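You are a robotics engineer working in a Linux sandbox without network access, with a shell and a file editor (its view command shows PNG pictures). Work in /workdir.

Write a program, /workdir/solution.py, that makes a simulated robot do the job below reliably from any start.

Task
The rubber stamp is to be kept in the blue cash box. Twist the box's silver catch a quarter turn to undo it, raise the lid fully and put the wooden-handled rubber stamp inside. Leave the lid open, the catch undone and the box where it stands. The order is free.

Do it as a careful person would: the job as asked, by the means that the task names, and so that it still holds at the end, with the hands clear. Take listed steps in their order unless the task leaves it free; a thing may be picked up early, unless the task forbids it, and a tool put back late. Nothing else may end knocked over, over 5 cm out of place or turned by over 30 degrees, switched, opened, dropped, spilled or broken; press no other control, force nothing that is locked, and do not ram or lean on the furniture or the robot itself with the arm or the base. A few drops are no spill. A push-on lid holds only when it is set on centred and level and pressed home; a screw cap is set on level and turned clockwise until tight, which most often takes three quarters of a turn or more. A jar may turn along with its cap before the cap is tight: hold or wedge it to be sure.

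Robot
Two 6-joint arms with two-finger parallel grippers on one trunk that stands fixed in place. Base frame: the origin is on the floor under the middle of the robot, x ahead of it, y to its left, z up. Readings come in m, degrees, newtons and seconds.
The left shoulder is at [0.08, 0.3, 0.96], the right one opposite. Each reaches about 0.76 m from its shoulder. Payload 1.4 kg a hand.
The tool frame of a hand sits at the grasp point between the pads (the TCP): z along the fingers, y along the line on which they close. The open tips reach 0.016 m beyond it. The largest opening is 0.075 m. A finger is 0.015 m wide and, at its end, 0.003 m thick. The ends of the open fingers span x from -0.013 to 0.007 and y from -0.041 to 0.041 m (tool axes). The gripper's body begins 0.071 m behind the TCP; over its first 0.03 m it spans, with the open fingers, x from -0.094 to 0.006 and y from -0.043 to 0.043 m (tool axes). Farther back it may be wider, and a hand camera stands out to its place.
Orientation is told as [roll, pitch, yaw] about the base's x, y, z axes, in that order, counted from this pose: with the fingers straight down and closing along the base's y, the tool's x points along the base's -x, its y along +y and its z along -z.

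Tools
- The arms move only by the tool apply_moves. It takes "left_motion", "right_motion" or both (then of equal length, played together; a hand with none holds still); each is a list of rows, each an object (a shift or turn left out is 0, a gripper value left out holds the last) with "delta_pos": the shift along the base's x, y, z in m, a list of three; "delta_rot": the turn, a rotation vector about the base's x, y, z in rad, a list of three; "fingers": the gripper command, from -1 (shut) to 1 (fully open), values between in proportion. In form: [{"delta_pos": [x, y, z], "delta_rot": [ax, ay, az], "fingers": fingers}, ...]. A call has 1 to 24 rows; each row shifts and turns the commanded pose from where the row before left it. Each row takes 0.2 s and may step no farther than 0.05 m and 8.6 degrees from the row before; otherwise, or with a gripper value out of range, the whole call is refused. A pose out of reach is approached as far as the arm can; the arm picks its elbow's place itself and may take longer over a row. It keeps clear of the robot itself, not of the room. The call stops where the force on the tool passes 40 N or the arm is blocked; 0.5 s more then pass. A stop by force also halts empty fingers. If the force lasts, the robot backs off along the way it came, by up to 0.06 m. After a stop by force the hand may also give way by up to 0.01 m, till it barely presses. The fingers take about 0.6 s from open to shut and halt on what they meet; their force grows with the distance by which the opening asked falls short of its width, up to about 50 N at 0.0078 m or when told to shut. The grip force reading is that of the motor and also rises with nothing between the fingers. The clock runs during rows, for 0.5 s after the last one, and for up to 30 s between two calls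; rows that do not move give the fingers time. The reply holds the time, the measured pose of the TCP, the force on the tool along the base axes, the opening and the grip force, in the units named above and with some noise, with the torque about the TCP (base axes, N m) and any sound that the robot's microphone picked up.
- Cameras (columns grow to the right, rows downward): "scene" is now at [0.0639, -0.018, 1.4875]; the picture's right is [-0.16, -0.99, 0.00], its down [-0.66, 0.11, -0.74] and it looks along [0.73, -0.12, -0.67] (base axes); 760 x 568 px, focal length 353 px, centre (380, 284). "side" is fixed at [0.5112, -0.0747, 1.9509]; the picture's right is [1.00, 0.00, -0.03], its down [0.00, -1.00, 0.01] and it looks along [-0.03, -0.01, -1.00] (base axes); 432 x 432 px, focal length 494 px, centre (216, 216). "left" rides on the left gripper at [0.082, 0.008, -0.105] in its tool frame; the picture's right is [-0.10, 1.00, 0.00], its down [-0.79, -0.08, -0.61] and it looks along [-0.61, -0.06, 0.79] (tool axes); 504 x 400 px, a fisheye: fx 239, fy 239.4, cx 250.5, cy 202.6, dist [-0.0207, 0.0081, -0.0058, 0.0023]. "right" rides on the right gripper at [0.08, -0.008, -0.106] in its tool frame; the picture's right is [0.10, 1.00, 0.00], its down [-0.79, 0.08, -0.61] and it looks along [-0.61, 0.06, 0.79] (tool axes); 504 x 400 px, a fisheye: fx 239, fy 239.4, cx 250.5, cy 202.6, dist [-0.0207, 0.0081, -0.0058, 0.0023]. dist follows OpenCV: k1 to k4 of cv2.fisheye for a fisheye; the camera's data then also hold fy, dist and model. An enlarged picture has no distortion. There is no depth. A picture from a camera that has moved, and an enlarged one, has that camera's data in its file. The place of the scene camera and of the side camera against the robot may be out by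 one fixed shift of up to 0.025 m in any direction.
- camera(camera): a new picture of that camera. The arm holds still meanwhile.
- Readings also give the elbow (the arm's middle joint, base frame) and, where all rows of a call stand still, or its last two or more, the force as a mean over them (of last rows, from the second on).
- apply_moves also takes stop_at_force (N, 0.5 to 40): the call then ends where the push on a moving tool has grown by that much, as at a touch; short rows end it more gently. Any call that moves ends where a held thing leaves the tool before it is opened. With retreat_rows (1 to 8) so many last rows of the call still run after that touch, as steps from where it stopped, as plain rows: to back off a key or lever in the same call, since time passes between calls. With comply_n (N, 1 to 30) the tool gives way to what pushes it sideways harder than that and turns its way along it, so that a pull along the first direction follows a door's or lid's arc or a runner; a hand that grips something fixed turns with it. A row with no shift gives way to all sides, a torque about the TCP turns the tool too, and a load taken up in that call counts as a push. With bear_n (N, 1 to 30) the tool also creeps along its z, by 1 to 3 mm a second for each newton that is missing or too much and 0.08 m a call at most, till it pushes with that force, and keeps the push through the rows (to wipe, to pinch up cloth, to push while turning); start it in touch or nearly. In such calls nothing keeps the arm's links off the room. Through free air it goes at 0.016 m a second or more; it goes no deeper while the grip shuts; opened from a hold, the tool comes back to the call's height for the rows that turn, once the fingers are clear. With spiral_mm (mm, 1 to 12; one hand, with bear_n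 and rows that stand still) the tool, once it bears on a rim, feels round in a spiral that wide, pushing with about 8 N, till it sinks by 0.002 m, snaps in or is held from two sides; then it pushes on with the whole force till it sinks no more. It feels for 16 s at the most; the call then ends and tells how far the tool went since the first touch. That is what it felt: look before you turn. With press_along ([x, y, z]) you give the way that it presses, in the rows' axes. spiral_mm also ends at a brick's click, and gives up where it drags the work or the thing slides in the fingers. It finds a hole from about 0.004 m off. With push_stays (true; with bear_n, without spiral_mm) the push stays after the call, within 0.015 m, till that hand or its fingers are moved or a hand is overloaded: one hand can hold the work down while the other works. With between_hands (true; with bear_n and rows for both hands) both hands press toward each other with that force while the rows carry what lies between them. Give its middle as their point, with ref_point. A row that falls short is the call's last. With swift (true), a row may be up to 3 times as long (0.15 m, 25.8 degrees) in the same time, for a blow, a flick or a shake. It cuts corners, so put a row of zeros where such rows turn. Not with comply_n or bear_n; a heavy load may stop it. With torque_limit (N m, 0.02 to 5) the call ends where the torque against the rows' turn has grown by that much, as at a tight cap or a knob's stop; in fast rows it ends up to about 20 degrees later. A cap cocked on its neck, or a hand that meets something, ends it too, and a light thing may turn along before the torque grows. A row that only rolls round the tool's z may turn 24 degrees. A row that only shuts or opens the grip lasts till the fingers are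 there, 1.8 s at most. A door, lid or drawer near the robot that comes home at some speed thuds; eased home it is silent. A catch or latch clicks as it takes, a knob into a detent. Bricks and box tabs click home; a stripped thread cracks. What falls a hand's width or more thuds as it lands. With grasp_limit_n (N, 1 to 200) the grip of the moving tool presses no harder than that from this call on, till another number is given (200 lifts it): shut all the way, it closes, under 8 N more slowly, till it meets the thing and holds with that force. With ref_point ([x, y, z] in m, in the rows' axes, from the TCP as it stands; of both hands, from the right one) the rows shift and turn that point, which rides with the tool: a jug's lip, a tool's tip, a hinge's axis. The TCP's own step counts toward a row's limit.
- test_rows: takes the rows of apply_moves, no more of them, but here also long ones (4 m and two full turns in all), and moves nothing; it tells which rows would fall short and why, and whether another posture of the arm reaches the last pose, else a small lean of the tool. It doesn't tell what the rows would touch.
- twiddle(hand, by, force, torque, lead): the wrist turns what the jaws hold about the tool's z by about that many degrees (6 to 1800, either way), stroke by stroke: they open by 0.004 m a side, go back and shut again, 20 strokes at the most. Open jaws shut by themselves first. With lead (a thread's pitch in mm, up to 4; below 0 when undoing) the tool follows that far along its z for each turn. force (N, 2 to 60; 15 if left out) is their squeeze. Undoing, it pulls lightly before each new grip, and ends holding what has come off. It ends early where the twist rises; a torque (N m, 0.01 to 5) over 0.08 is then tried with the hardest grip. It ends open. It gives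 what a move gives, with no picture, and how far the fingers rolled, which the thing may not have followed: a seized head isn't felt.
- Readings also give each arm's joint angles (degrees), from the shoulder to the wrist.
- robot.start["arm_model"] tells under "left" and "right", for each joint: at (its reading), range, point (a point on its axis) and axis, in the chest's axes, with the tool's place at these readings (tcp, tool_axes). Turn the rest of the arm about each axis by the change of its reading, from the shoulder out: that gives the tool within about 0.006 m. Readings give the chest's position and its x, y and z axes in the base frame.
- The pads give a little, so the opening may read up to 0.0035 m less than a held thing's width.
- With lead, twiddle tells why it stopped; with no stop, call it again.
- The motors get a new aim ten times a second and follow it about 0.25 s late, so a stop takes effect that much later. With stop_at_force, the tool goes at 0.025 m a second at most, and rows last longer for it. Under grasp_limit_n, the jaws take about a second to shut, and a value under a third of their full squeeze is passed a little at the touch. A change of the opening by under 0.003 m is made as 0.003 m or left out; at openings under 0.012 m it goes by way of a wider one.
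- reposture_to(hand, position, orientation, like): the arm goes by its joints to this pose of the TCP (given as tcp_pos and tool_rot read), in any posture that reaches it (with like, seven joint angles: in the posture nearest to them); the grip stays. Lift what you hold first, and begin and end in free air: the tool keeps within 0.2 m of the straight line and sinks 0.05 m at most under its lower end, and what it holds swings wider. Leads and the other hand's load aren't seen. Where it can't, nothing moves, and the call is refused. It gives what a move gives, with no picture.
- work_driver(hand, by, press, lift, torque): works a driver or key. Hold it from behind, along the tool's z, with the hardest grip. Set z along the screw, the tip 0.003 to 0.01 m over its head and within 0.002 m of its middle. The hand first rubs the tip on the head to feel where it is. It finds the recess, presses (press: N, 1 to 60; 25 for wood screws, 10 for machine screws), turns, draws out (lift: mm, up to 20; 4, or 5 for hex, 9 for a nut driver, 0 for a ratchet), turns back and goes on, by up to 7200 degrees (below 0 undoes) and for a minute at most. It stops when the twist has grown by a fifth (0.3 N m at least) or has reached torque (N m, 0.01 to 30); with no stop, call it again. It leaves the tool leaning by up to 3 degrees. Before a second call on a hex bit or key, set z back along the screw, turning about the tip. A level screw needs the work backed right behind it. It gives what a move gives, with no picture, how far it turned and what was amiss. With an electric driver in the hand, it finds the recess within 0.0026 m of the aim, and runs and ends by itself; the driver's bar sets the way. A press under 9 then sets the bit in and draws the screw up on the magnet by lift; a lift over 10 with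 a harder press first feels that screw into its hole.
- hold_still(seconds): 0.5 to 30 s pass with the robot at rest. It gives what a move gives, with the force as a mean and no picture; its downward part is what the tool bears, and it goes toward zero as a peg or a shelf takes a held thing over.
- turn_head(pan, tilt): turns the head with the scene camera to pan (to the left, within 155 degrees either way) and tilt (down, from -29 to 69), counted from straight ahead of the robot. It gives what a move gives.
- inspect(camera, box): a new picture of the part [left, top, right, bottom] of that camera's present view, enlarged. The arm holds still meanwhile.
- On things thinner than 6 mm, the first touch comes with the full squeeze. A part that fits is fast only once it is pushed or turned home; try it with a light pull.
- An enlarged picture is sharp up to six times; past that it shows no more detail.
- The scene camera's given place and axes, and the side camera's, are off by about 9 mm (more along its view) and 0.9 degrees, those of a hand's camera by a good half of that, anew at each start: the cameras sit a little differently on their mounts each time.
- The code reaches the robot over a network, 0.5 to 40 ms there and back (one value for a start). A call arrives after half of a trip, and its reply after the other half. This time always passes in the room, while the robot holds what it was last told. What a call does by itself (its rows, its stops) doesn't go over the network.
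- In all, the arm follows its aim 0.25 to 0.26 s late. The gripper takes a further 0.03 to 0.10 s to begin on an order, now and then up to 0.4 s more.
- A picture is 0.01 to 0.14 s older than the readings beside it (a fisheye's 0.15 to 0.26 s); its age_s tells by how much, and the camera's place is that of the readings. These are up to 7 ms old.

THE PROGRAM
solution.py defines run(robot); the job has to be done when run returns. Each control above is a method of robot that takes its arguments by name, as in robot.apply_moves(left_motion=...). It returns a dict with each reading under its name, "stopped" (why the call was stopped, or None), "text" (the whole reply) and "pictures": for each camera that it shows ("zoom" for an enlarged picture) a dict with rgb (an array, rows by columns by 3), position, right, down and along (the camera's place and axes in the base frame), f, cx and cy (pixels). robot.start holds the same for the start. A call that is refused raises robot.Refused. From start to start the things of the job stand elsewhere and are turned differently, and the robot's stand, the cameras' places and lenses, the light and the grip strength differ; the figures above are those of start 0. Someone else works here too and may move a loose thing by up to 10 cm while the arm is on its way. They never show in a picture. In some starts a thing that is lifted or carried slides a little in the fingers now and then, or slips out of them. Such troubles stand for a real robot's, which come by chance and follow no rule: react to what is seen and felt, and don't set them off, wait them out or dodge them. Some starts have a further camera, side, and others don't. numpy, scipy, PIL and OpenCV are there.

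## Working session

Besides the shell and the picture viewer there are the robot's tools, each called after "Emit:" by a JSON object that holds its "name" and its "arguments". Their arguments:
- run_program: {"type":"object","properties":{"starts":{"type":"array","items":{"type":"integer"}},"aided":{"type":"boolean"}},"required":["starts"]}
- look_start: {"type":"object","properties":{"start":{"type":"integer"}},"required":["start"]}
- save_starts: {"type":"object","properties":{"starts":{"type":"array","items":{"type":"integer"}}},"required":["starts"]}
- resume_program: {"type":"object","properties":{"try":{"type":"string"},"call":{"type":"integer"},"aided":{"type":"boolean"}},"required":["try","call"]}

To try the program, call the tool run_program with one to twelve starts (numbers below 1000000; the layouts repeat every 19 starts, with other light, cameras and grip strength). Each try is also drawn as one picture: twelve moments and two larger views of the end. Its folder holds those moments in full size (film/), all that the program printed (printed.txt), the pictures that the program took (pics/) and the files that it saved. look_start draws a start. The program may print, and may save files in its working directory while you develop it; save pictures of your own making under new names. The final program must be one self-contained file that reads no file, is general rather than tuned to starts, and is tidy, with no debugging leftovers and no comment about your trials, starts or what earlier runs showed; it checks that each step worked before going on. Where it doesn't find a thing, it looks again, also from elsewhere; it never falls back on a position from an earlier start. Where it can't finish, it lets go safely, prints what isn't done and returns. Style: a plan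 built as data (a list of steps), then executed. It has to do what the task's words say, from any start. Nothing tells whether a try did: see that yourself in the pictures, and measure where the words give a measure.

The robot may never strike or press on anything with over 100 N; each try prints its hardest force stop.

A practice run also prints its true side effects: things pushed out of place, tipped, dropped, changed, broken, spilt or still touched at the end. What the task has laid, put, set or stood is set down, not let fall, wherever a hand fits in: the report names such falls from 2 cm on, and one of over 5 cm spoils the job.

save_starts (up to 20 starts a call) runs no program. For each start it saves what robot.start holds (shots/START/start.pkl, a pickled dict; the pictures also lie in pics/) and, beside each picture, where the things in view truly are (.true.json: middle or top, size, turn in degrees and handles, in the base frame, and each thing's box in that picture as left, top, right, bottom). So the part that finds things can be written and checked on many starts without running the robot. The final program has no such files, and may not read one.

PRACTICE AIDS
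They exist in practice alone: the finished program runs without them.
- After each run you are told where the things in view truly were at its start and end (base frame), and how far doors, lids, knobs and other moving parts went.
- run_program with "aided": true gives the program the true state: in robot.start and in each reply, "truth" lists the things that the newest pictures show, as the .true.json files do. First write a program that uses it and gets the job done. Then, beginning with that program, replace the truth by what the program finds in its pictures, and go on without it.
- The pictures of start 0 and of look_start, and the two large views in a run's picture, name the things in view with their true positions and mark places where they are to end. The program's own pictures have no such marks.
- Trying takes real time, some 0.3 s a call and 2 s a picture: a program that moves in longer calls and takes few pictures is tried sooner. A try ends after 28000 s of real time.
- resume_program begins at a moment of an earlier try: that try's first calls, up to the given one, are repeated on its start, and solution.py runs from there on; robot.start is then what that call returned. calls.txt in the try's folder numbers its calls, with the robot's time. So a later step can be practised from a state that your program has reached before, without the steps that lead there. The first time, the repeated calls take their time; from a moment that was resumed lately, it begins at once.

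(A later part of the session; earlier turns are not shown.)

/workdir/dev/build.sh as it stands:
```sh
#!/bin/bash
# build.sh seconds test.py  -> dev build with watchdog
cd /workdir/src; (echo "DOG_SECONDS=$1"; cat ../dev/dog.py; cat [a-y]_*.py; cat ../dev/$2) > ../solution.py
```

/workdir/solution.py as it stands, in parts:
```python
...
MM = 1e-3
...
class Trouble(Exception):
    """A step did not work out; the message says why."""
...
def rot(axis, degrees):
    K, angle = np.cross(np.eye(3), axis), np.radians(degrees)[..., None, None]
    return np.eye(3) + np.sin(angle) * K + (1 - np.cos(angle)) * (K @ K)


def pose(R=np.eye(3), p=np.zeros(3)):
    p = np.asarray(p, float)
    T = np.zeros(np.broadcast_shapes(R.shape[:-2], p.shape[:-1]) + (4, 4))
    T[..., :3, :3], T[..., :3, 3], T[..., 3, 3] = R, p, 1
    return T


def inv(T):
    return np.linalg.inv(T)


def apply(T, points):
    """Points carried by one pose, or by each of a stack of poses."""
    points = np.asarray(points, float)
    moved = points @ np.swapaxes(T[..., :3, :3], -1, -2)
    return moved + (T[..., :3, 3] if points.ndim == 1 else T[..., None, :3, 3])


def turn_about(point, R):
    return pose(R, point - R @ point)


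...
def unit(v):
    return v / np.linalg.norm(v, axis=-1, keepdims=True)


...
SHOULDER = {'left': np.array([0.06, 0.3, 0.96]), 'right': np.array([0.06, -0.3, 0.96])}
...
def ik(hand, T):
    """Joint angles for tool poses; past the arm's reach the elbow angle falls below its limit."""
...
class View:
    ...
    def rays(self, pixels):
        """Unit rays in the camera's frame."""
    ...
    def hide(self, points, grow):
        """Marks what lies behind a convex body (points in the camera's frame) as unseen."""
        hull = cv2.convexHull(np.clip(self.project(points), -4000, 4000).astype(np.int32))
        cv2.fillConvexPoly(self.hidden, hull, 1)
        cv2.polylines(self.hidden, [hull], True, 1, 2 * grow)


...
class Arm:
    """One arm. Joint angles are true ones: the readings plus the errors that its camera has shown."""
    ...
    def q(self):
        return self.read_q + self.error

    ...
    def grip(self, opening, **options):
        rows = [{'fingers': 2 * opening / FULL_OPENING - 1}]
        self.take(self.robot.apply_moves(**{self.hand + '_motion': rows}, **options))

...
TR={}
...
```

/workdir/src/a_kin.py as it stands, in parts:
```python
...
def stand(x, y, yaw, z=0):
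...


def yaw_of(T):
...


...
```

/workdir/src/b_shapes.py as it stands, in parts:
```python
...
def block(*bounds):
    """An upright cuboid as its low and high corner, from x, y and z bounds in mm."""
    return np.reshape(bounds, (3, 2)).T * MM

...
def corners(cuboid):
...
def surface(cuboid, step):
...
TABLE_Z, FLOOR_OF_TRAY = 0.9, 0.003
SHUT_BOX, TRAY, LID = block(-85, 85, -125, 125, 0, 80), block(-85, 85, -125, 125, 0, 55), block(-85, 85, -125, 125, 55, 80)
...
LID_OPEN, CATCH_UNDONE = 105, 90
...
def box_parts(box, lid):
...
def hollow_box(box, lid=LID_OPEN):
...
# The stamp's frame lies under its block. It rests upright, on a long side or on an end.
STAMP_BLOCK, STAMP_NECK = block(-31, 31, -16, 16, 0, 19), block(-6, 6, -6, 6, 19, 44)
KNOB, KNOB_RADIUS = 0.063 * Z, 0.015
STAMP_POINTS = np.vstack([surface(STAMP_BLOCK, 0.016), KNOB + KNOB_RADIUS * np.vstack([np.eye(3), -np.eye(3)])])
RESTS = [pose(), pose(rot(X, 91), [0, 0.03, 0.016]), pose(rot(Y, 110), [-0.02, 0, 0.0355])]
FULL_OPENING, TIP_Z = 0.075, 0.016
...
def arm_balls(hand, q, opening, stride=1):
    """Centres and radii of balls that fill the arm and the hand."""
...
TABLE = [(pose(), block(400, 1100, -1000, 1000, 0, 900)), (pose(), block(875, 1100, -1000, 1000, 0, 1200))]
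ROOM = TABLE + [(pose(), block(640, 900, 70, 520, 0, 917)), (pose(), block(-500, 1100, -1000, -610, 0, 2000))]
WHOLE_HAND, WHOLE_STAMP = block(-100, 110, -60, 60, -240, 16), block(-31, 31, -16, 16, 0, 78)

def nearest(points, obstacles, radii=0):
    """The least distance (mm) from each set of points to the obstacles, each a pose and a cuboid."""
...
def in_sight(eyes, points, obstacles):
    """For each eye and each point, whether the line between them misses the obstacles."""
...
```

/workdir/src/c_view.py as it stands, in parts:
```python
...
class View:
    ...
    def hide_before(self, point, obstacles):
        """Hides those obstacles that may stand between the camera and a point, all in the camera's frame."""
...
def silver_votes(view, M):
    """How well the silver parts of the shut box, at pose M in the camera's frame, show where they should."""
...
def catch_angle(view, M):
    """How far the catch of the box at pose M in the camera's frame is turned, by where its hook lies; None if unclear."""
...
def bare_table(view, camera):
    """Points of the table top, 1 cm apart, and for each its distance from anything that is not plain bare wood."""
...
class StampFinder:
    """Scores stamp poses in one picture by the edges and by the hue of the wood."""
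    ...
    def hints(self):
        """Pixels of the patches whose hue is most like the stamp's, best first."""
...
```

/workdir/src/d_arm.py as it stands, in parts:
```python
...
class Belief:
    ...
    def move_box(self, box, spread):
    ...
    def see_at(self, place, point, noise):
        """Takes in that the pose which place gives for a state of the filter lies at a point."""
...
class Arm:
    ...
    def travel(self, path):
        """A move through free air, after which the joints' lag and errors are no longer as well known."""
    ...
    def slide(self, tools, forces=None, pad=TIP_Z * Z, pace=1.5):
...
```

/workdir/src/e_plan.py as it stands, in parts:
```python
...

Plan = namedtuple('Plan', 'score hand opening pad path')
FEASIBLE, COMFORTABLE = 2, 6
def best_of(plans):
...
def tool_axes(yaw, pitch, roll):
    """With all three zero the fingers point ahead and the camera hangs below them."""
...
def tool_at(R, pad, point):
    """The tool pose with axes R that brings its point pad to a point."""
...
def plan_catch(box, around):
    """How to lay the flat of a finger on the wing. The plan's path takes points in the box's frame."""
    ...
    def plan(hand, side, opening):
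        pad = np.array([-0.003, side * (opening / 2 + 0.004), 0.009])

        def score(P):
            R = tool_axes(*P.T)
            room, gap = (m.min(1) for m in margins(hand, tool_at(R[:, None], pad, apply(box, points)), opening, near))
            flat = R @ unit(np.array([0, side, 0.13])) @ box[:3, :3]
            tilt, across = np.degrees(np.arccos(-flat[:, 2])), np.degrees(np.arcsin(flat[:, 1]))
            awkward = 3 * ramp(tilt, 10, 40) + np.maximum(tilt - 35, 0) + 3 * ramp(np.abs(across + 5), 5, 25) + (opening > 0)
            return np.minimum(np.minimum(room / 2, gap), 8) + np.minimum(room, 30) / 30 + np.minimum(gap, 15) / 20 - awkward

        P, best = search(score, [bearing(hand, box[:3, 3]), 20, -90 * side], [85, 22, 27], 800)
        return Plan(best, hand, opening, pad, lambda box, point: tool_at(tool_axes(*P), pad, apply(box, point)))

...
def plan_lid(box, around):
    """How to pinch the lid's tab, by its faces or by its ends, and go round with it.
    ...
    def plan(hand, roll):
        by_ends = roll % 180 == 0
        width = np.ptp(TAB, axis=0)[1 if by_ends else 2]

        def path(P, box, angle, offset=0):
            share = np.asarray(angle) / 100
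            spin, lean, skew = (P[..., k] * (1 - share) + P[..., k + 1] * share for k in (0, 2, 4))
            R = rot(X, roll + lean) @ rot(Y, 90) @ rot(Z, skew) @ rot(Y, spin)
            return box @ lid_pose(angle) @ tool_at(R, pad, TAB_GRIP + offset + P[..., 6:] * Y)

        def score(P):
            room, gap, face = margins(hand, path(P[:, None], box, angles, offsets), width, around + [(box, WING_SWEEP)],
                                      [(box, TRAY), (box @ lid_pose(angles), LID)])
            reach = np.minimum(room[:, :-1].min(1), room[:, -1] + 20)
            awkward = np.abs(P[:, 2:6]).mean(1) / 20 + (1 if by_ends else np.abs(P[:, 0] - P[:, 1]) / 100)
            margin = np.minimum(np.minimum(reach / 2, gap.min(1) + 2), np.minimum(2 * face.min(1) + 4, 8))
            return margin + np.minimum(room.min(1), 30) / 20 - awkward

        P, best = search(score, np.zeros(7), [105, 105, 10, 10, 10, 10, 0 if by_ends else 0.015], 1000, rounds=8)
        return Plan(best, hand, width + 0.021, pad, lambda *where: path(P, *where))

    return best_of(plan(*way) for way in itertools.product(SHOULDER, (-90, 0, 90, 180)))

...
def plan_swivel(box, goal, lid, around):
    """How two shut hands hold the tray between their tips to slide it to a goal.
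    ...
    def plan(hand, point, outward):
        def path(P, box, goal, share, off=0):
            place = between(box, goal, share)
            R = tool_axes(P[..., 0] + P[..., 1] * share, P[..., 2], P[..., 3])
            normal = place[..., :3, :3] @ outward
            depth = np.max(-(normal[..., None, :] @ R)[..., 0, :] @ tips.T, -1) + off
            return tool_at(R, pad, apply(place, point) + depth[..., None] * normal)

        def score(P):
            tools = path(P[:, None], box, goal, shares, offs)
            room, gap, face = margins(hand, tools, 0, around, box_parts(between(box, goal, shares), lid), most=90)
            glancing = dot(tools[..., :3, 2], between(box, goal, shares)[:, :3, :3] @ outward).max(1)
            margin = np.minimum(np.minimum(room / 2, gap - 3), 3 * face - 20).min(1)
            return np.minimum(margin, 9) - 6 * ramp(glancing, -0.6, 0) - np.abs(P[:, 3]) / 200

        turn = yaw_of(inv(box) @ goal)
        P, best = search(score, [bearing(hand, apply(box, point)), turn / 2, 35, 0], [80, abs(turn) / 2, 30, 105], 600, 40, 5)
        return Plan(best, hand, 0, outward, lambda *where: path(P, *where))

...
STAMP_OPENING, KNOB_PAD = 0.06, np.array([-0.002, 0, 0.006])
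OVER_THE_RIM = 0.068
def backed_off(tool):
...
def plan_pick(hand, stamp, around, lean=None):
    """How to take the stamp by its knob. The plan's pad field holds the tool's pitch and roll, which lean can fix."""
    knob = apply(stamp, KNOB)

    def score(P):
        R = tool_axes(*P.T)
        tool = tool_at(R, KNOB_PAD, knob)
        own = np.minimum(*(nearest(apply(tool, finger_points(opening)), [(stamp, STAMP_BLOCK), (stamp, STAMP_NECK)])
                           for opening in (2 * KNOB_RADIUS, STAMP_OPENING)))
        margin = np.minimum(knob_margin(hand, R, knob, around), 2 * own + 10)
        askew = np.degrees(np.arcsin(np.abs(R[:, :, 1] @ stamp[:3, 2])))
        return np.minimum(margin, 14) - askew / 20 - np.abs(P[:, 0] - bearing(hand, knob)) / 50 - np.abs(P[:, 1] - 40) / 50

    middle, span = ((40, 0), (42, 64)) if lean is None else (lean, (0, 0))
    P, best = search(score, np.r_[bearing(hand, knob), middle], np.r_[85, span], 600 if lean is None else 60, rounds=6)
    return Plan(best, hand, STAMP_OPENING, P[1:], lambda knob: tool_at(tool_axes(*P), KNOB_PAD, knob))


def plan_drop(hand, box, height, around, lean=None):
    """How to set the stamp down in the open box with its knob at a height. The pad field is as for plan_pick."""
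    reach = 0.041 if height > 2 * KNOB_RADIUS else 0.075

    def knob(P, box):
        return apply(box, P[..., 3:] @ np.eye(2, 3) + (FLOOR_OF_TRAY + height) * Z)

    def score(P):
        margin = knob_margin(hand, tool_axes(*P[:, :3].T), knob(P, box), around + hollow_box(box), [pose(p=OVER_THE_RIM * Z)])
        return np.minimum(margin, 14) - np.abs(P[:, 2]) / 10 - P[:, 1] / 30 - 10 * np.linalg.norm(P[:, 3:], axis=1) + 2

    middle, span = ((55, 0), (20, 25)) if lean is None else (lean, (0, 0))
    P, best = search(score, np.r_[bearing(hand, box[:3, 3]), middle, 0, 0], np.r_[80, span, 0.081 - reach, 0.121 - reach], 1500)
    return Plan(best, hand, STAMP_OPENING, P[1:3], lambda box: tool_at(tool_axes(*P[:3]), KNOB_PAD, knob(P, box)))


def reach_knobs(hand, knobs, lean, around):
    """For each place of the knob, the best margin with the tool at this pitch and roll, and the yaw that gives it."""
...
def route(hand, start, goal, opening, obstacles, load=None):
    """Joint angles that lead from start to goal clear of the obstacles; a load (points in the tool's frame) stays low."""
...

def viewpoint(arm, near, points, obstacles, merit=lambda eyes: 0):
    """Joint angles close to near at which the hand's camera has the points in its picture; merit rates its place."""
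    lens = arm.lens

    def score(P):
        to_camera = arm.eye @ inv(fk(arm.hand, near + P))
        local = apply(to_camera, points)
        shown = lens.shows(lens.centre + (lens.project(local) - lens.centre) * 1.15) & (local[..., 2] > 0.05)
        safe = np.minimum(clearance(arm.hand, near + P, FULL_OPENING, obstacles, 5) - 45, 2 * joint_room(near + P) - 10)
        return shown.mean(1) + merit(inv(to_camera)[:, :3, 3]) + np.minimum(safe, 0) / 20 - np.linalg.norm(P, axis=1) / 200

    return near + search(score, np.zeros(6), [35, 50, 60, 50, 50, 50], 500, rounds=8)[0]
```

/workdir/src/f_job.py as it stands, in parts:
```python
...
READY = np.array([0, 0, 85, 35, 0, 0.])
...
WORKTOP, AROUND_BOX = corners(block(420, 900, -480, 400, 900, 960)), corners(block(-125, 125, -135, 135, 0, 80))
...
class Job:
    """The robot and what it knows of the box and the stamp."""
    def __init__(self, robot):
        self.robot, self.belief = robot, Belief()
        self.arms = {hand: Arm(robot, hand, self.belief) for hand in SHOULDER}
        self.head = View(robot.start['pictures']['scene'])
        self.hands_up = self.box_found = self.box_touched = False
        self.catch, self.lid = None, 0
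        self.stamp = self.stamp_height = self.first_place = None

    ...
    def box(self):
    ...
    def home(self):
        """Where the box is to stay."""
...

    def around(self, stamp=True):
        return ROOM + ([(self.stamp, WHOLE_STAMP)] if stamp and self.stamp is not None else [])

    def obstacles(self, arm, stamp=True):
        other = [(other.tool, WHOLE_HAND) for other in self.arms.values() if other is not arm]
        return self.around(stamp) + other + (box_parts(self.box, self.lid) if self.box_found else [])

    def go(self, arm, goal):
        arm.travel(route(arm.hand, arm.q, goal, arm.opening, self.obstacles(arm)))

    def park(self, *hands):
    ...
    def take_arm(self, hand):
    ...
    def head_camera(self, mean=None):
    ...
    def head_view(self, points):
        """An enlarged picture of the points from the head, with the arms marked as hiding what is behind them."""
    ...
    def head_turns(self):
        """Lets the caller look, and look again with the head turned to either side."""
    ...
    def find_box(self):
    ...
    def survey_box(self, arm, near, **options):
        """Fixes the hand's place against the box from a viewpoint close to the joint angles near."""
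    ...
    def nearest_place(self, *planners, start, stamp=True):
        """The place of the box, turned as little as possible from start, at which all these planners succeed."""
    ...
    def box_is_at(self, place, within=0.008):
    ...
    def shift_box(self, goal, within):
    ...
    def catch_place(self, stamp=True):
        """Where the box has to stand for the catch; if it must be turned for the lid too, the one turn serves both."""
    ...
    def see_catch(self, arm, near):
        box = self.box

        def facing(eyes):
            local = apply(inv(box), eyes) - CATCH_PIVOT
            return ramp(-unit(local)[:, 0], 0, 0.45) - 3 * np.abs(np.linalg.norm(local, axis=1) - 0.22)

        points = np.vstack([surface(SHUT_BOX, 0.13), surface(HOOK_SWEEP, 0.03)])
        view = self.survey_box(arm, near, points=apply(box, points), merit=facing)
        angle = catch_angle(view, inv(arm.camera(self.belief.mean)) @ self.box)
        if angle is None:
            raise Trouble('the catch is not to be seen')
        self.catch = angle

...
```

```bash
cd /workdir/src; python3 - <<'E'
p='b_shapes.py';s=open(p).read()
s=s.replace("WHOLE_HAND, WHOLE_STAMP = block(-100, 110, -60, 60, -240, 16), block(-31, 31, -16, 16, 0, 78)","WHOLE_HAND = block(-100, 110, -60, 60, -240, 16)")
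s=s.replace("STAMP_BLOCK, STAMP_NECK = block(-31, 31, -16, 16, 0, 19), block(-6, 6, -6, 6, 19, 44)","STAMP_BLOCK, STAMP_NECK, STAMP_HANDLE = block(-31, 31, -16, 16, 0, 19), block(-6, 6, -6, 6, 19, 44), block(-15, 15, -15, 15, 19, 78)")
open(p,'w').write(s)
p='e_plan.py';s=open(p).read()
s=s.replace("Plan = namedtuple('Plan', 'score hand opening pad path')","Plan = namedtuple('Plan', 'score hand opening pad path tools')")
s=s.replace("return Plan(best, hand, opening, pad, lambda box, point: tool_at(tool_axes(*P), pad, apply(box, point)))",'''R = tool_axes(*P)
        return Plan(best, hand, opening, pad, lambda box, point: tool_at(R, pad, apply(box, point)), tool_at(R, pad, apply(box, points)))''')
s=s.replace("lambda *where: path(P, *where))\n\n    return best_of","lambda *where: path(P, *where), path(P, box, angles, offsets))\n\n    return best_of")
s=s.replace("outward, lambda *where: path(P, *where))","outward, lambda *where: path(P, *where), path(P, box, goal, shares, offs))")
s=s.replace("lambda knob: tool_at(tool_axes(*P), KNOB_PAD, knob))","lambda knob: tool_at(tool_axes(*P), KNOB_PAD, knob), None)")
s=s.replace("KNOB_PAD, knob(P, box)))\n","KNOB_PAD, knob(P, box)), None)\n")
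open(p,'w').write(s)
p='f_job.py';s=open(p).read()
s=s.replace("return ROOM + ([(self.stamp, WHOLE_STAMP)] if stamp and self.stamp is not None else [])","known = stamp and self.stamp is not None\n        return ROOM + ([(self.stamp, STAMP_BLOCK), (self.stamp, STAMP_HANDLE)] if known else [])")
s=s.replace("self.stamp = self.stamp_height = self.first_place = None","self.first_place = self.stamp = self.holder = self.held = self.taken_at = None\n        self.way_is_clear = False")
s=s.replace('''        angle = catch_angle(view, inv(arm.camera(self.belief.mean)) @ self.box)
        if angle is None:
''','''        M = inv(arm.camera(self.belief.mean)) @ self.box
        angle = catch_angle(view, M)
        if angle is None:
            if self.catch is None and silver_votes(view, M @ stand(0, 0, 180)) > silver_votes(view, M):
                self.belief.move_box(self.box @ stand(0, 0, 180), np.zeros(3))
''')
s+='''
    # ------------------------------------------------------------ seeing the stamp

    def over_box(self, points, cuboid=TRAY):
        return np.all(np.abs(apply(inv(self.box), points)[..., :2]) < cuboid[1, :2], -1)

    def ground(self, point):
        """The height of what a thing at this point would rest on."""
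        return TABLE_Z + self.over_box(point) * (FLOOR_OF_TRAY if self.lid else SHUT_BOX[1, 2])

    @property
    def knob(self):
        return apply(self.stamp, KNOB)

    def stamp_finder(self, view, camera, point):
        view.hide_before(apply(inv(camera), point), [(inv(camera) @ frame, part) for frame, part in hollow_box(self.box, self.lid)])
        return StampFinder(view, np.linalg.norm(point - camera[:3, 3]))

    @staticmethod
    def fit_rests(finder, camera, point, span):
        """The best of the ways the stamp can rest near a point of the ground, as a score and a pose."""
        fits = []
        for rest in RESTS:
            def place(P):
                return stand(point[0] + P[..., 0], point[1] + P[..., 1], P[..., 2], point[2]) @ rest

            P, score = finder.fit(lambda P: inv(camera) @ place(P), np.array([span, span, 90 if rest is RESTS[0] else 180]))
            fits.append((score, place(P)))
        return max(fits, key=lambda fit: fit[0])

    def stamp_guesses(self, view, camera, reach):
        finder, guesses = StampFinder(view, reach), []
        for ray in view.rays(finder.hints()) @ camera[:3, :3].T:
            for level in (self.ground(self.box[:3, 3]), TABLE_Z):
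                point = camera[:3, 3] + ray * (level + 0.028 - camera[2, 3]) / min(ray[2], -0.05) - 0.028 * Z
                if len(guesses) < 8 and self.ground(point) == level and 0.45 < point[0] < 0.88 and abs(point[1]) < 0.55:
                    guesses.append(self.fit_rests(finder, camera, point, 0.04))
        return [stamp for score, stamp in sorted(guesses, key=lambda guess: -guess[0])[:3] if score > 0.25]

    def confirm_stamp(self, view, camera, guess):
        middle = apply(guess, 0.03 * Z)
        finder = self.stamp_finder(view, camera, middle)
        score, stamp = self.fit_rests(finder, camera, np.r_[middle[:2], self.ground(middle)], 0.04)
        if score > 0.48:
            self.stamp = stamp
        return score > 0.48

    def find_stamp(self):
        """Looks from the head, and then with each hand into the box and behind it."""
        self.stamp = None
        for _ in self.head_turns():
            for guess in self.stamp_guesses(self.head_view(WORKTOP), self.head_camera(), 0.8):
                near = apply(guess, 0.03 * Z) + corners(block(-60, 60, -60, 60, -30, 50))
                if self.confirm_stamp(self.head_view(near), self.head_camera(), guess):
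                    return
        floor = surface(block(-50, 50, -90, 90, 30, 31), 0.05)
        for shift, hand in itertools.product((0 * X, 0.19 * X, -0.2 * Y, 0.2 * Y), ('right', 'left')):
            arm, points = self.take_arm(hand), apply(self.box, floor) + shift
            arm.grip(FULL_OPENING)
            self.go(arm, viewpoint(arm, READY, points, self.obstacles(arm), self.clear_sight(points), 500))
            camera = arm.camera(self.belief.mean)
            for guess in self.stamp_guesses(arm.view(), camera, np.linalg.norm(points.mean(0) - camera[:3, 3])):
                if self.confirm_stamp(arm.view(), camera, guess):
                    return
        raise Trouble('the stamp is not to be seen')

    def clear_sight(self, points, reach=0.22):
        walls = hollow_box(self.box, self.lid)
        return lambda eyes: 2 * in_sight(eyes, points, walls).mean(1) - 4 * np.abs(np.linalg.norm(eyes - points.mean(0), axis=1) - reach)

    def fit_stamp(self, arm, stamp, shift, turn, swing=0):
        """The stamp's pose in the hand's camera, close to a guess; it may have swung about the line of the pads."""
        camera = arm.camera(self.belief.mean)
        finder = self.stamp_finder(arm.view(), camera, apply(stamp, KNOB))
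        M = inv(camera) @ stamp
        knob = apply(M, KNOB)
        side = unit(np.cross(knob, Y))
        axes = np.array([side, np.cross(unit(knob), side), unit(knob)])

        def place(P):
            R = rot(arm.eye[:3, 1], P[..., 6]) @ rot(camera[2, :3], P[..., 3]) @ rot(camera[0, :3], P[..., 4]) @ rot(camera[1, :3], P[..., 5])
            return pose(p=P[..., :3] @ axes) @ turn_about(knob, R) @ M

        P, score = finder.fit(place, np.r_[shift, shift, 0.6 * shift, turn, 5, 5, swing], 2500)
        return place(P) if score > 0.48 else None

    def see_stamp(self, arm, shift):
        """Fixes the resting stamp's place against the hand, and the hand's height with it."""
        M = self.fit_stamp(arm, self.stamp, shift, 25)
        if M is None:
            self.stamp = None
            raise Trouble('the stamp is not where it was seen')
        self.belief.see_at(lambda mean: arm.camera(mean) @ M @ pose(p=KNOB), self.knob, [0.03, 0.03, MM])
        seen = arm.camera(self.belief.mean) @ M
        turned = turn_about(self.knob, rot(Z, yaw_of(seen @ inv(self.stamp))))
        self.stamp = pose(p=apply(seen, KNOB) - self.knob) @ turned @ self.stamp

    def survey_stamp(self, arm, near):
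        points = apply(self.stamp, STAMP_POINTS)
        self.go(arm, viewpoint(arm, near, points, self.obstacles(arm), self.clear_sight(points)))
        self.see_stamp(arm, 0.035)

    # ------------------------------------------------------------ moving the stamp

    def has_stamp(self, arm):
        return 0.011 < arm.opening < 0.037

    def check_grip(self, swing=12):
        """Makes sure that the stamp is still held, and sees how."""
        arm = self.holder
        if not self.has_stamp(arm):
            raise Trouble('the stamp is not between the fingers')
        M = self.fit_stamp(arm, arm.tool @ self.held, 0.012, 12, swing)
        if M is not None:
            self.held = inv(arm.eye) @ M

    def pick_stamp(self, plan):
        arm, planned = self.take_arm(plan.hand), self.knob
        arm.grip(plan.opening)
        self.survey_stamp(arm, ik(arm.hand, backed_off(plan.path(self.knob))))
        if np.linalg.norm(self.knob - planned) > 0.025:
            raise Trouble('the stamp is not where it was seen')
        self.go(arm, ik(arm.hand, backed_off(plan.path(self.knob))), TABLE)
        arm.creep(backed_off(plan.path(self.knob)), 2, 2 * MM)
        self.see_stamp(arm, 0.014)
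        tool, upright = plan.path(self.knob), self.stamp[2, 2] > 0.9
        arm.creep(pose(p=-0.012 * tool[:3, 2] + 0.003 * Z) @ tool, 2, 2 * MM)
        arm.creep(tool, 3, 1.5 * MM)
        arm.grip(0, 25)
        self.holder, self.held, self.taken_at, self.stamp = arm, inv(arm.tool) @ self.stamp, arm.tool, None
        if not self.has_stamp(arm):
            raise Trouble('the fingers have missed the stamp')
        lifts = [pose(p=0.008 * Z - 0.003 * tool[:3, 2]) @ tool, backed_off(tool)] if upright else [pose(p=0.07 * Z) @ tool]
        arm.slide(lifts)
        self.check_grip(12 if upright else 100)

    def lowered(self, tool):
        """The tool's pose, moved up or down till the stamp that it holds just rests."""
        points = apply(tool @ self.held, STAMP_POINTS)
        return pose(p=(self.ground(points.mean(0)) - points[:, 2].min()) * Z) @ tool

    def set_stamp_down(self, place, height):
        """Carries the stamp to a height over the tool pose that place gives, lowers it and lets go."""
        arm = self.holder
        goal = ik(arm.hand, pose(p=height * Z) @ self.lowered(place()))
        arm.travel(route(arm.hand, arm.q, goal, arm.opening, self.obstacles(arm, room=TABLE), apply(self.held, STAMP_POINTS)))
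        if self.over_box(arm.tool[:3, 3]):
            view = arm.view()
            view.hide(apply(arm.eye @ self.held, STAMP_POINTS), 8)
            self.see_box(arm, view)
        arm.creep(pose(p=height * Z) @ self.lowered(place()), 2, 3 * MM)
        self.check_grip()
        tool = self.lowered(place())
        arm.slide([pose(p=h * Z) @ tool for h in np.linspace(height, 0.012, 3)[1:]])
        arm.creep(pose(p=0.005 * Z) @ tool, 2, 2 * MM)
        arm.slide([pose(p=-0.006 * Z) @ tool], pace=0.6)
        self.stamp = tool @ self.held
        arm.grip(STAMP_OPENING)
        self.holder = None
        arm.slide([tool, backed_off(tool)])
        self.stamp = self.nearest_rest(self.stamp)
        self.survey_stamp(arm, arm.q)

    def nearest_rest(self, stamp):
        """The resting pose with the knob in the same place that is most like a given pose."""
        yaws = np.arange(0, 360, 3.)
        rests = np.concatenate([stand(0, 0, yaws) @ rest for rest in RESTS] + [stand(0, 0, yaws) @ rest @ stand(0, 0, 180) for rest in RESTS])
        rest, knob = rests[np.argmax(np.sum(rests[:, :3, :3] * stamp[:3, :3], (1, 2)))], apply(stamp, KNOB)
        return pose(p=np.r_[(knob - apply(rest, KNOB))[:2], self.ground(knob)]) @ rest

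    def best_pick(self, box, lid):
        return best_of(plan_pick(hand, self.stamp, TABLE + box_parts(box, lid)) for hand in SHOULDER)

    def drops(self, box, lean=None, hands=SHOULDER):
        height = self.knob[2] - self.ground(self.knob)
        plans = [plan_drop(hand, box, height, TABLE, lean) for hand in hands]
        return [plan for plan in plans if plan.score > COMFORTABLE]

    def relay_stamp(self, pick, swept=()):
        """Moves the stamp to a bare spot from which a hand can best take it into the box, clear of the swept balls."""
        self.park()
        spots, free = bare_table(self.head_view(WORKTOP), self.head_camera())
        knobs = spots + (self.knob[2] - self.ground(self.knob)) * Z
        usable = (free > 0.038) & (np.linalg.norm(knobs - self.knob, axis=1) > 0.04)
        usable &= nearest(spots[:, None] + 0.03 * Z, box_parts(self.box, 0) + box_parts(self.home, 0)) > 50
        for centres, radii in swept:
            usable &= np.all(np.linalg.norm(spots[:, None] + 0.04 * Z - centres, axis=2) - radii > 0.07, 1)
        chosen = np.random.default_rng(0).permutation(np.flatnonzero(usable))[:400]
        if not len(chosen):
            raise Trouble('there is no free spot for the stamp')
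        knobs, free, later = knobs[chosen], free[chosen], TABLE + box_parts(self.home, LID_OPEN)
        give, yaws = reach_knobs(pick.hand, knobs, pick.pad, TABLE + box_parts(self.box, self.lid))
        merits = [np.minimum(reach_knobs(pick.hand, knobs, (38, 0), later)[0], 14) - 10]
        for drop in self.drops(self.home):
            onward = np.linalg.norm(knobs - drop.path(self.home)[:3, 3], axis=1)
            merits.append(np.minimum(reach_knobs(drop.hand, knobs, drop.pad, later)[0], 14) - 10 * onward)
        far = np.linalg.norm(knobs - self.knob, axis=1) * (10 + abs(pick.pad[1]))
        best = np.argmax(np.max(merits, 0) + 3 * np.minimum(give - 8, 0) + 100 * np.minimum(free, 0.07) - far)
        if give[best] < FEASIBLE:
            raise Trouble('there is no free spot for the stamp')
        self.pick_stamp(pick)
        self.set_stamp_down(lambda: tool_at(tool_axes(yaws[best], *pick.pad), KNOB_PAD, knobs[best]), 0.02)

    def clear_the_way(self):
        """Moves the stamp first if it is in the way of the work on the box, or awkward to take once the lid is up."""
        if self.stamp is None:
            self.find_stamp()
        place = self.catch_place(stamp=False)
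        turned = not self.box_is_at(place)

        def work(around):
            return [plan_catch(place, around), plan_lid(place, around)] + (plan_swivel(self.home, place, 0, around)[1] if turned else [])

        freely, later = work(ROOM), self.best_pick(self.home, LID_OPEN)
        in_the_way = any(plan.score < min(free.score - 1.5, COMFORTABLE) for plan, free in zip(work(self.around()), freely))
        if in_the_way or later.score < 10 or abs(later.pad[1]) > 15:
            self.shift_box(self.nearest_place(lambda box, _: self.best_pick(box, 0), start=self.box), 0.025)
            swept = [arm_balls(plan.hand, q, plan.opening, 5) for plan in freely for q in ik(plan.hand, plan.tools)]
            self.relay_stamp(self.best_pick(self.box, 0), swept + [(self.home[None, :3, 3], 0.14)] * turned)
        self.way_is_clear = True

    def put_stamp_inside(self):
        """Takes the stamp into the box with one hand if it can, else to a spot from which it can."""
        if self.stamp is None:
            self.find_stamp()
        if self.stamp_is_inside():
            return
        around, pick = TABLE + box_parts(self.box, self.lid), self.best_pick(self.box, self.lid)
        ways = [(plan_pick(drop.hand, self.stamp, around, drop.pad), drop) for drop in self.drops(self.box)]
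        ways += [(pick, drop) for drop in self.drops(self.box, pick.pad, [pick.hand]) if abs(pick.pad[1]) < 30]
        ways = [way for way in ways if way[0].score > COMFORTABLE]
        if not ways:
            if pick.score < -3:
                raise Trouble('the stamp is out of reach')
            return self.relay_stamp(pick)
        pick, drop = max(ways, key=lambda way: min(way[0].score, way[1].score))
        arm = self.take_arm(pick.hand)
        arm.grip(pick.opening)
        self.survey_box(arm, ik(arm.hand, pose(p=OVER_THE_RIM * Z) @ drop.path(self.box)))
        self.pick_stamp(pick)
        self.set_stamp_down(lambda: drop.path(self.box), OVER_THE_RIM)

    def stamp_is_inside(self):
        if self.stamp is None or self.lid == 0:
            return False
        return self.over_box(apply(self.stamp, STAMP_POINTS), TRAY + 0.004).all()

    # ------------------------------------------------------------ after trouble

    def let_go(self):
        """Sets down what a hand may still hold, and draws both arms back."""
        arm = self.holder
        if arm is not None and self.has_stamp(arm):
            self.set_stamp_down(lambda: self.taken_at, 0.02)
        elif arm is not None:
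            self.holder = None
            arm.grip(STAMP_OPENING)
        self.park()

    def recover(self):
        self.let_go()
        if self.box_found:
            self.find_box()
'''
s=s.replace('''    def obstacles(self, arm, stamp=True):
        other = [(other.tool, WHOLE_HAND) for other in self.arms.values() if other is not arm]
        return self.around(stamp) + other + (box_parts(self.box, self.lid) if self.box_found else [])

    def go(self, arm, goal):
        arm.travel(route(arm.hand, arm.q, goal, arm.opening, self.obstacles(arm)))
''','''    def obstacles(self, arm, room=ROOM):
        other = [(other.tool, WHOLE_HAND) for other in self.arms.values() if other is not arm]
        return self.around(room=room) + other + (hollow_box(self.box, self.lid) if self.box_found else [])

    def go(self, arm, goal, room=ROOM):
        arm.travel(route(arm.hand, arm.q, goal, arm.opening, self.obstacles(arm, room)))
''').replace("def around(self, stamp=True):","def around(self, stamp=True, room=ROOM):").replace("return ROOM + ([(self.stamp","return room + ([(self.stamp")
open(p,'w').write(s)
p='e_plan.py';s=open(p).read()
s=s.replace("merit=lambda eyes: 0):","merit=lambda eyes: 0, leeway=200):").replace("axis=1) / 200\n\n    return near","axis=1) / leeway\n\n    return near")
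open(p,'w').write(s)
E
cat > g_run.py <<'E'


# ---------------------------------------------------------------- the plan

Step = namedtuple('Step', 'name act done tries needs')


def build_plan():
    """Each step has a check of its own, and is tried till that passes, once the checks that it needs have passed."""
    box_found, stamp_found = (lambda job: job.box_found), (lambda job: job.stamp is not None)
    return [
        Step('raise the hands and check their cameras', Job.raise_hands, Job.hands_ready, 2, []),
        Step('find the cash box', Job.find_box, box_found, 2, []),
        Step('find the stamp', Job.find_stamp, stamp_found, 1, [box_found]),
        Step('clear the way', Job.clear_the_way, lambda job: job.way_is_clear, 4, [box_found, stamp_found]),
        Step('undo the catch', Job.undo_catch, Job.catch_is_undone, 6, [box_found]),
        Step('raise the lid', Job.raise_lid, Job.lid_is_up, 5, [Job.catch_is_undone]),
        Step('leave the box where it stood', Job.put_box_back, Job.box_is_back, 4, [box_found]),
        Step('put the stamp inside', Job.put_stamp_inside, Job.stamp_is_inside, 10, [Job.lid_is_up]),
    ]


def attempt(job, act):
    try:
        act(job)
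        return True
    except (Trouble, job.robot.Refused) as trouble:
        print('Trouble:', trouble)
        return False


def run(robot):
    job, plan = Job(robot), build_plan()
    for _ in range(2):
        for step in plan:
            for _ in range(step.tries if all(need(job) for need in step.needs) else 0):
                if not step.done(job) and not attempt(job, step.act):
                    attempt(job, Job.recover)
        attempt(job, Job.recover)
        undone = [step.name for step in plan[4:] if not step.done(job)]
        if not undone:
            print('Done: the catch is undone, the lid is up and the stamp is in the box.')
            return
    print('Not done:', '; '.join(undone))
E
cd ../dev; cat > trace.py <<'E'


# ---- development tracing
import builtins, time, pickle, traceback
np.set_printoptions(precision=1,suppress=True,linewidth=200,floatmode='fixed')
_f=open("log.txt","w"); TR={}; LAST={}; DEPTH=[0]; JOB=[]
def print(*a,**k): builtins.print(' '*DEPTH[0]+'#%d'%LAST.get('n',0),*a,file=_f,flush=True,**k)
class Spy:
    def __init__(s,r): s.r=r; s.start=r.start; s.Refused=r.Refused; s.note(r.start); LAST['n']=0
    def note(s,r):
        TR.update({t['name']:t for t in r.get('truth',[])})
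        for l in r.get('text','').split('\n'):
            if any(w in l for w in ('sound','heard','microphone','out of reach')) and r is not s.start: print('TEXT',l[:150])
    def __getattr__(s,n):
        def f(**k):
            LAST['n']+=1; r=getattr(s.r,n)(**k); s.note(r)
            if r.get('stopped'): print('STOPPED',r['stopped'])
            return r
        return f
def tbox():
    b=TR['cash box']; d=np.array(TR['cash box lid']['pivot'])-TR['cash box catch']['pivot']
    return stand(*b['centre'][:2],np.degrees(np.arctan2(d[1],d[0])),0.9)
def tstate():
    if 'cash box catch' not in TR or 'cash box' not in TR: return ''
    st=TR.get('rubber stamp',{})
    return 'T[c%.0f l%.0f box %s %.0f st %s t%s]'%(TR['cash box catch']['now'],TR['cash box lid']['now'],TR['cash box']['centre'][:2],TR['cash box']['yaw'],st.get('centre'),st.get('tilt'))
def wrap(cls,name,info=None):
    f=getattr(cls,name)
    def g(s,*a,**k):
        t=time.time(); DEPTH[0]+=1
        try: r=f(s,*a,**k)
        except Trouble as e: DEPTH[0]-=1; print(name,'!',e); raise
        DEPTH[0]-=1; print(name,info(s,r,*a) if info else tstate(),'%.0fs'%(time.time()-t) if time.time()-t>8 else ''); return r
    setattr(cls,name,g)
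for n in ('swivel','undo_catch','raise_lid','follow_lid','relay_stamp','clear_the_way','put_stamp_inside'): wrap(Job,n)
wrap(Job,'pick_stamp',lambda s,r,p:'%s score %.1f lean %s op %.1f %s'%(p.hand,p.score,p.pad,s.holder.opening*1e3,tstate()))
wrap(Job,'spot_box',lambda s,r:'%s %s %.1f lid %.0f'%(r,s.box[:2,3]*1e3,yaw_of(s.box),s.lid))
wrap(Job,'find_stamp',lambda s,r:'%s up %.1f'%(s.knob*1e3,s.stamp[2,2]))
wrap(Job,'see_catch',lambda s,r,*a:'%s %s'%(s.catch,tstate()))
wrap(Job,'see_stamp',lambda s,r,a,sh:'%.2f %s err %s'%(LAST['fit'],s.knob*1e3,a.error))
wrap(Job,'check_grip',lambda s,r,*a:'%.2f knob %s up %.2f op %.1f'%(LAST['fit'],apply(s.held,KNOB)*1e3,(s.holder.tool@s.held)[2,2],s.holder.opening*1e3))
wrap(Job,'nearest_place',lambda s,r,*a:'%.0f'%yaw_of(inv(s.home)@r))
_fit=StampFinder.fit
def fit(s,*a,**k):
    r=_fit(s,*a,**k); LAST['fit']=r[1]; return r
StampFinder.fit=fit
_fe=fit_edges
def fit_edges(*a):
    r=_fe(*a); LAST['share']=r[2]; return r
_sb=Job.see_box
def see_box(s,arm,view=None):
    before=apply(inv(s.box)@arm.tool,TIP_Z*Z); r=_sb(s,arm,view); after=apply(inv(s.box)@arm.tool,TIP_Z*Z)
    print('see_box',arm.hand[0],r,'%.2f'%LAST['share'],'tip',after*1e3,'moved',(after-before)*1e3); return r
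Job.see_box=see_box
_cr=Arm.creep
def creep(s,tool,*a):
    _cr(s,tool,*a); e=(s.tool-tool)[:3,3]*1e3
    if np.linalg.norm(e)>3: print('creep off',e,'q3 %.0f'%s.q[2])
Arm.creep=creep
_run=run
def run(robot):
    try: _run(Spy(robot))
    except Exception: print(traceback.format_exc()); raise
    print('END',tstate())
E
sed -i 's/mock.py//' /dev/null; ./build.sh 1500 trace.py; python3 -m pyflakes ../solution.py 2>/dev/null | head; wc -l ../solution.py; OMP_NUM_THREADS=1 timeout 200 python3 mock.py 6; head -30 /tmp/log.txt
```

```text
1723 ../solution.py
mock ok 6 172 calls
#32 spot_box True [589.4  95.0] 7.2 lid 0 
#34 find_stamp [ 576.9 -156.9  963.0] up 1.0 
 #34 nearest_place 0 
#34 clear_the_way T[c0 l-0 box [0.591, 0.09] 8 st [0.584, -0.161, 0.939] t0] 
  #39 see_box r False 0.22 tip [-126.2  -20.3  161.7] moved [0.0 0.0 0.0]
 #39 see_catch ! the box is not where it was seen
#39 undo_catch ! the box is not where it was seen
#39 Trouble: the box is not where it was seen
#43 spot_box True [589.2  94.7] 7.3 lid 0 
  #48 see_box r False 0.10 tip [-126.2  -21.0  151.5] moved [0.0 0.0 0.0]
 #48 see_catch ! the box is not where it was seen
#48 undo_catch ! the box is not where it was seen
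#48 Trouble: the box is not where it was seen
#52 spot_box True [589.1  94.6] 7.3 lid 0 
  #57 see_box r False 0.03 tip [-163.4   36.2  117.9] moved [0.0 0.0 0.0]
 #57 see_catch ! the box is not where it was seen
#57 undo_catch ! the box is not where it was seen
#57 Trouble: the box is not where it was seen
#61 spot_box True [589.1  94.5] 7.3 lid 0 
  #66 see_box r False 0.03 tip [-163.3   36.2  117.9] moved [0.0 0.0 0.0]
 #66 see_catch ! the box is not where it was seen
#66 undo_catch ! the box is not where it was seen
#66 Trouble: the box is not where it was seen
#70 spot_box True [589.1  94.5] 7.3 lid 0 
  #75 see_box r False 0.03 tip [-163.3   36.2  117.9] moved [0.0 0.0 0.0]
 #75 see_catch ! the box is not where it was seen
#75 undo_catch ! the box is not where it was seen
#75 Trouble: the box is not where it was seen
#79 spot_box True [589.0  94.5] 7.3 lid 0 
  #84 see_box r False 0.03 tip [-163.3   36.2  117.9] moved [0.0 0.0 0.0]sed: couldn't edit /dev/null: not a regular file
```

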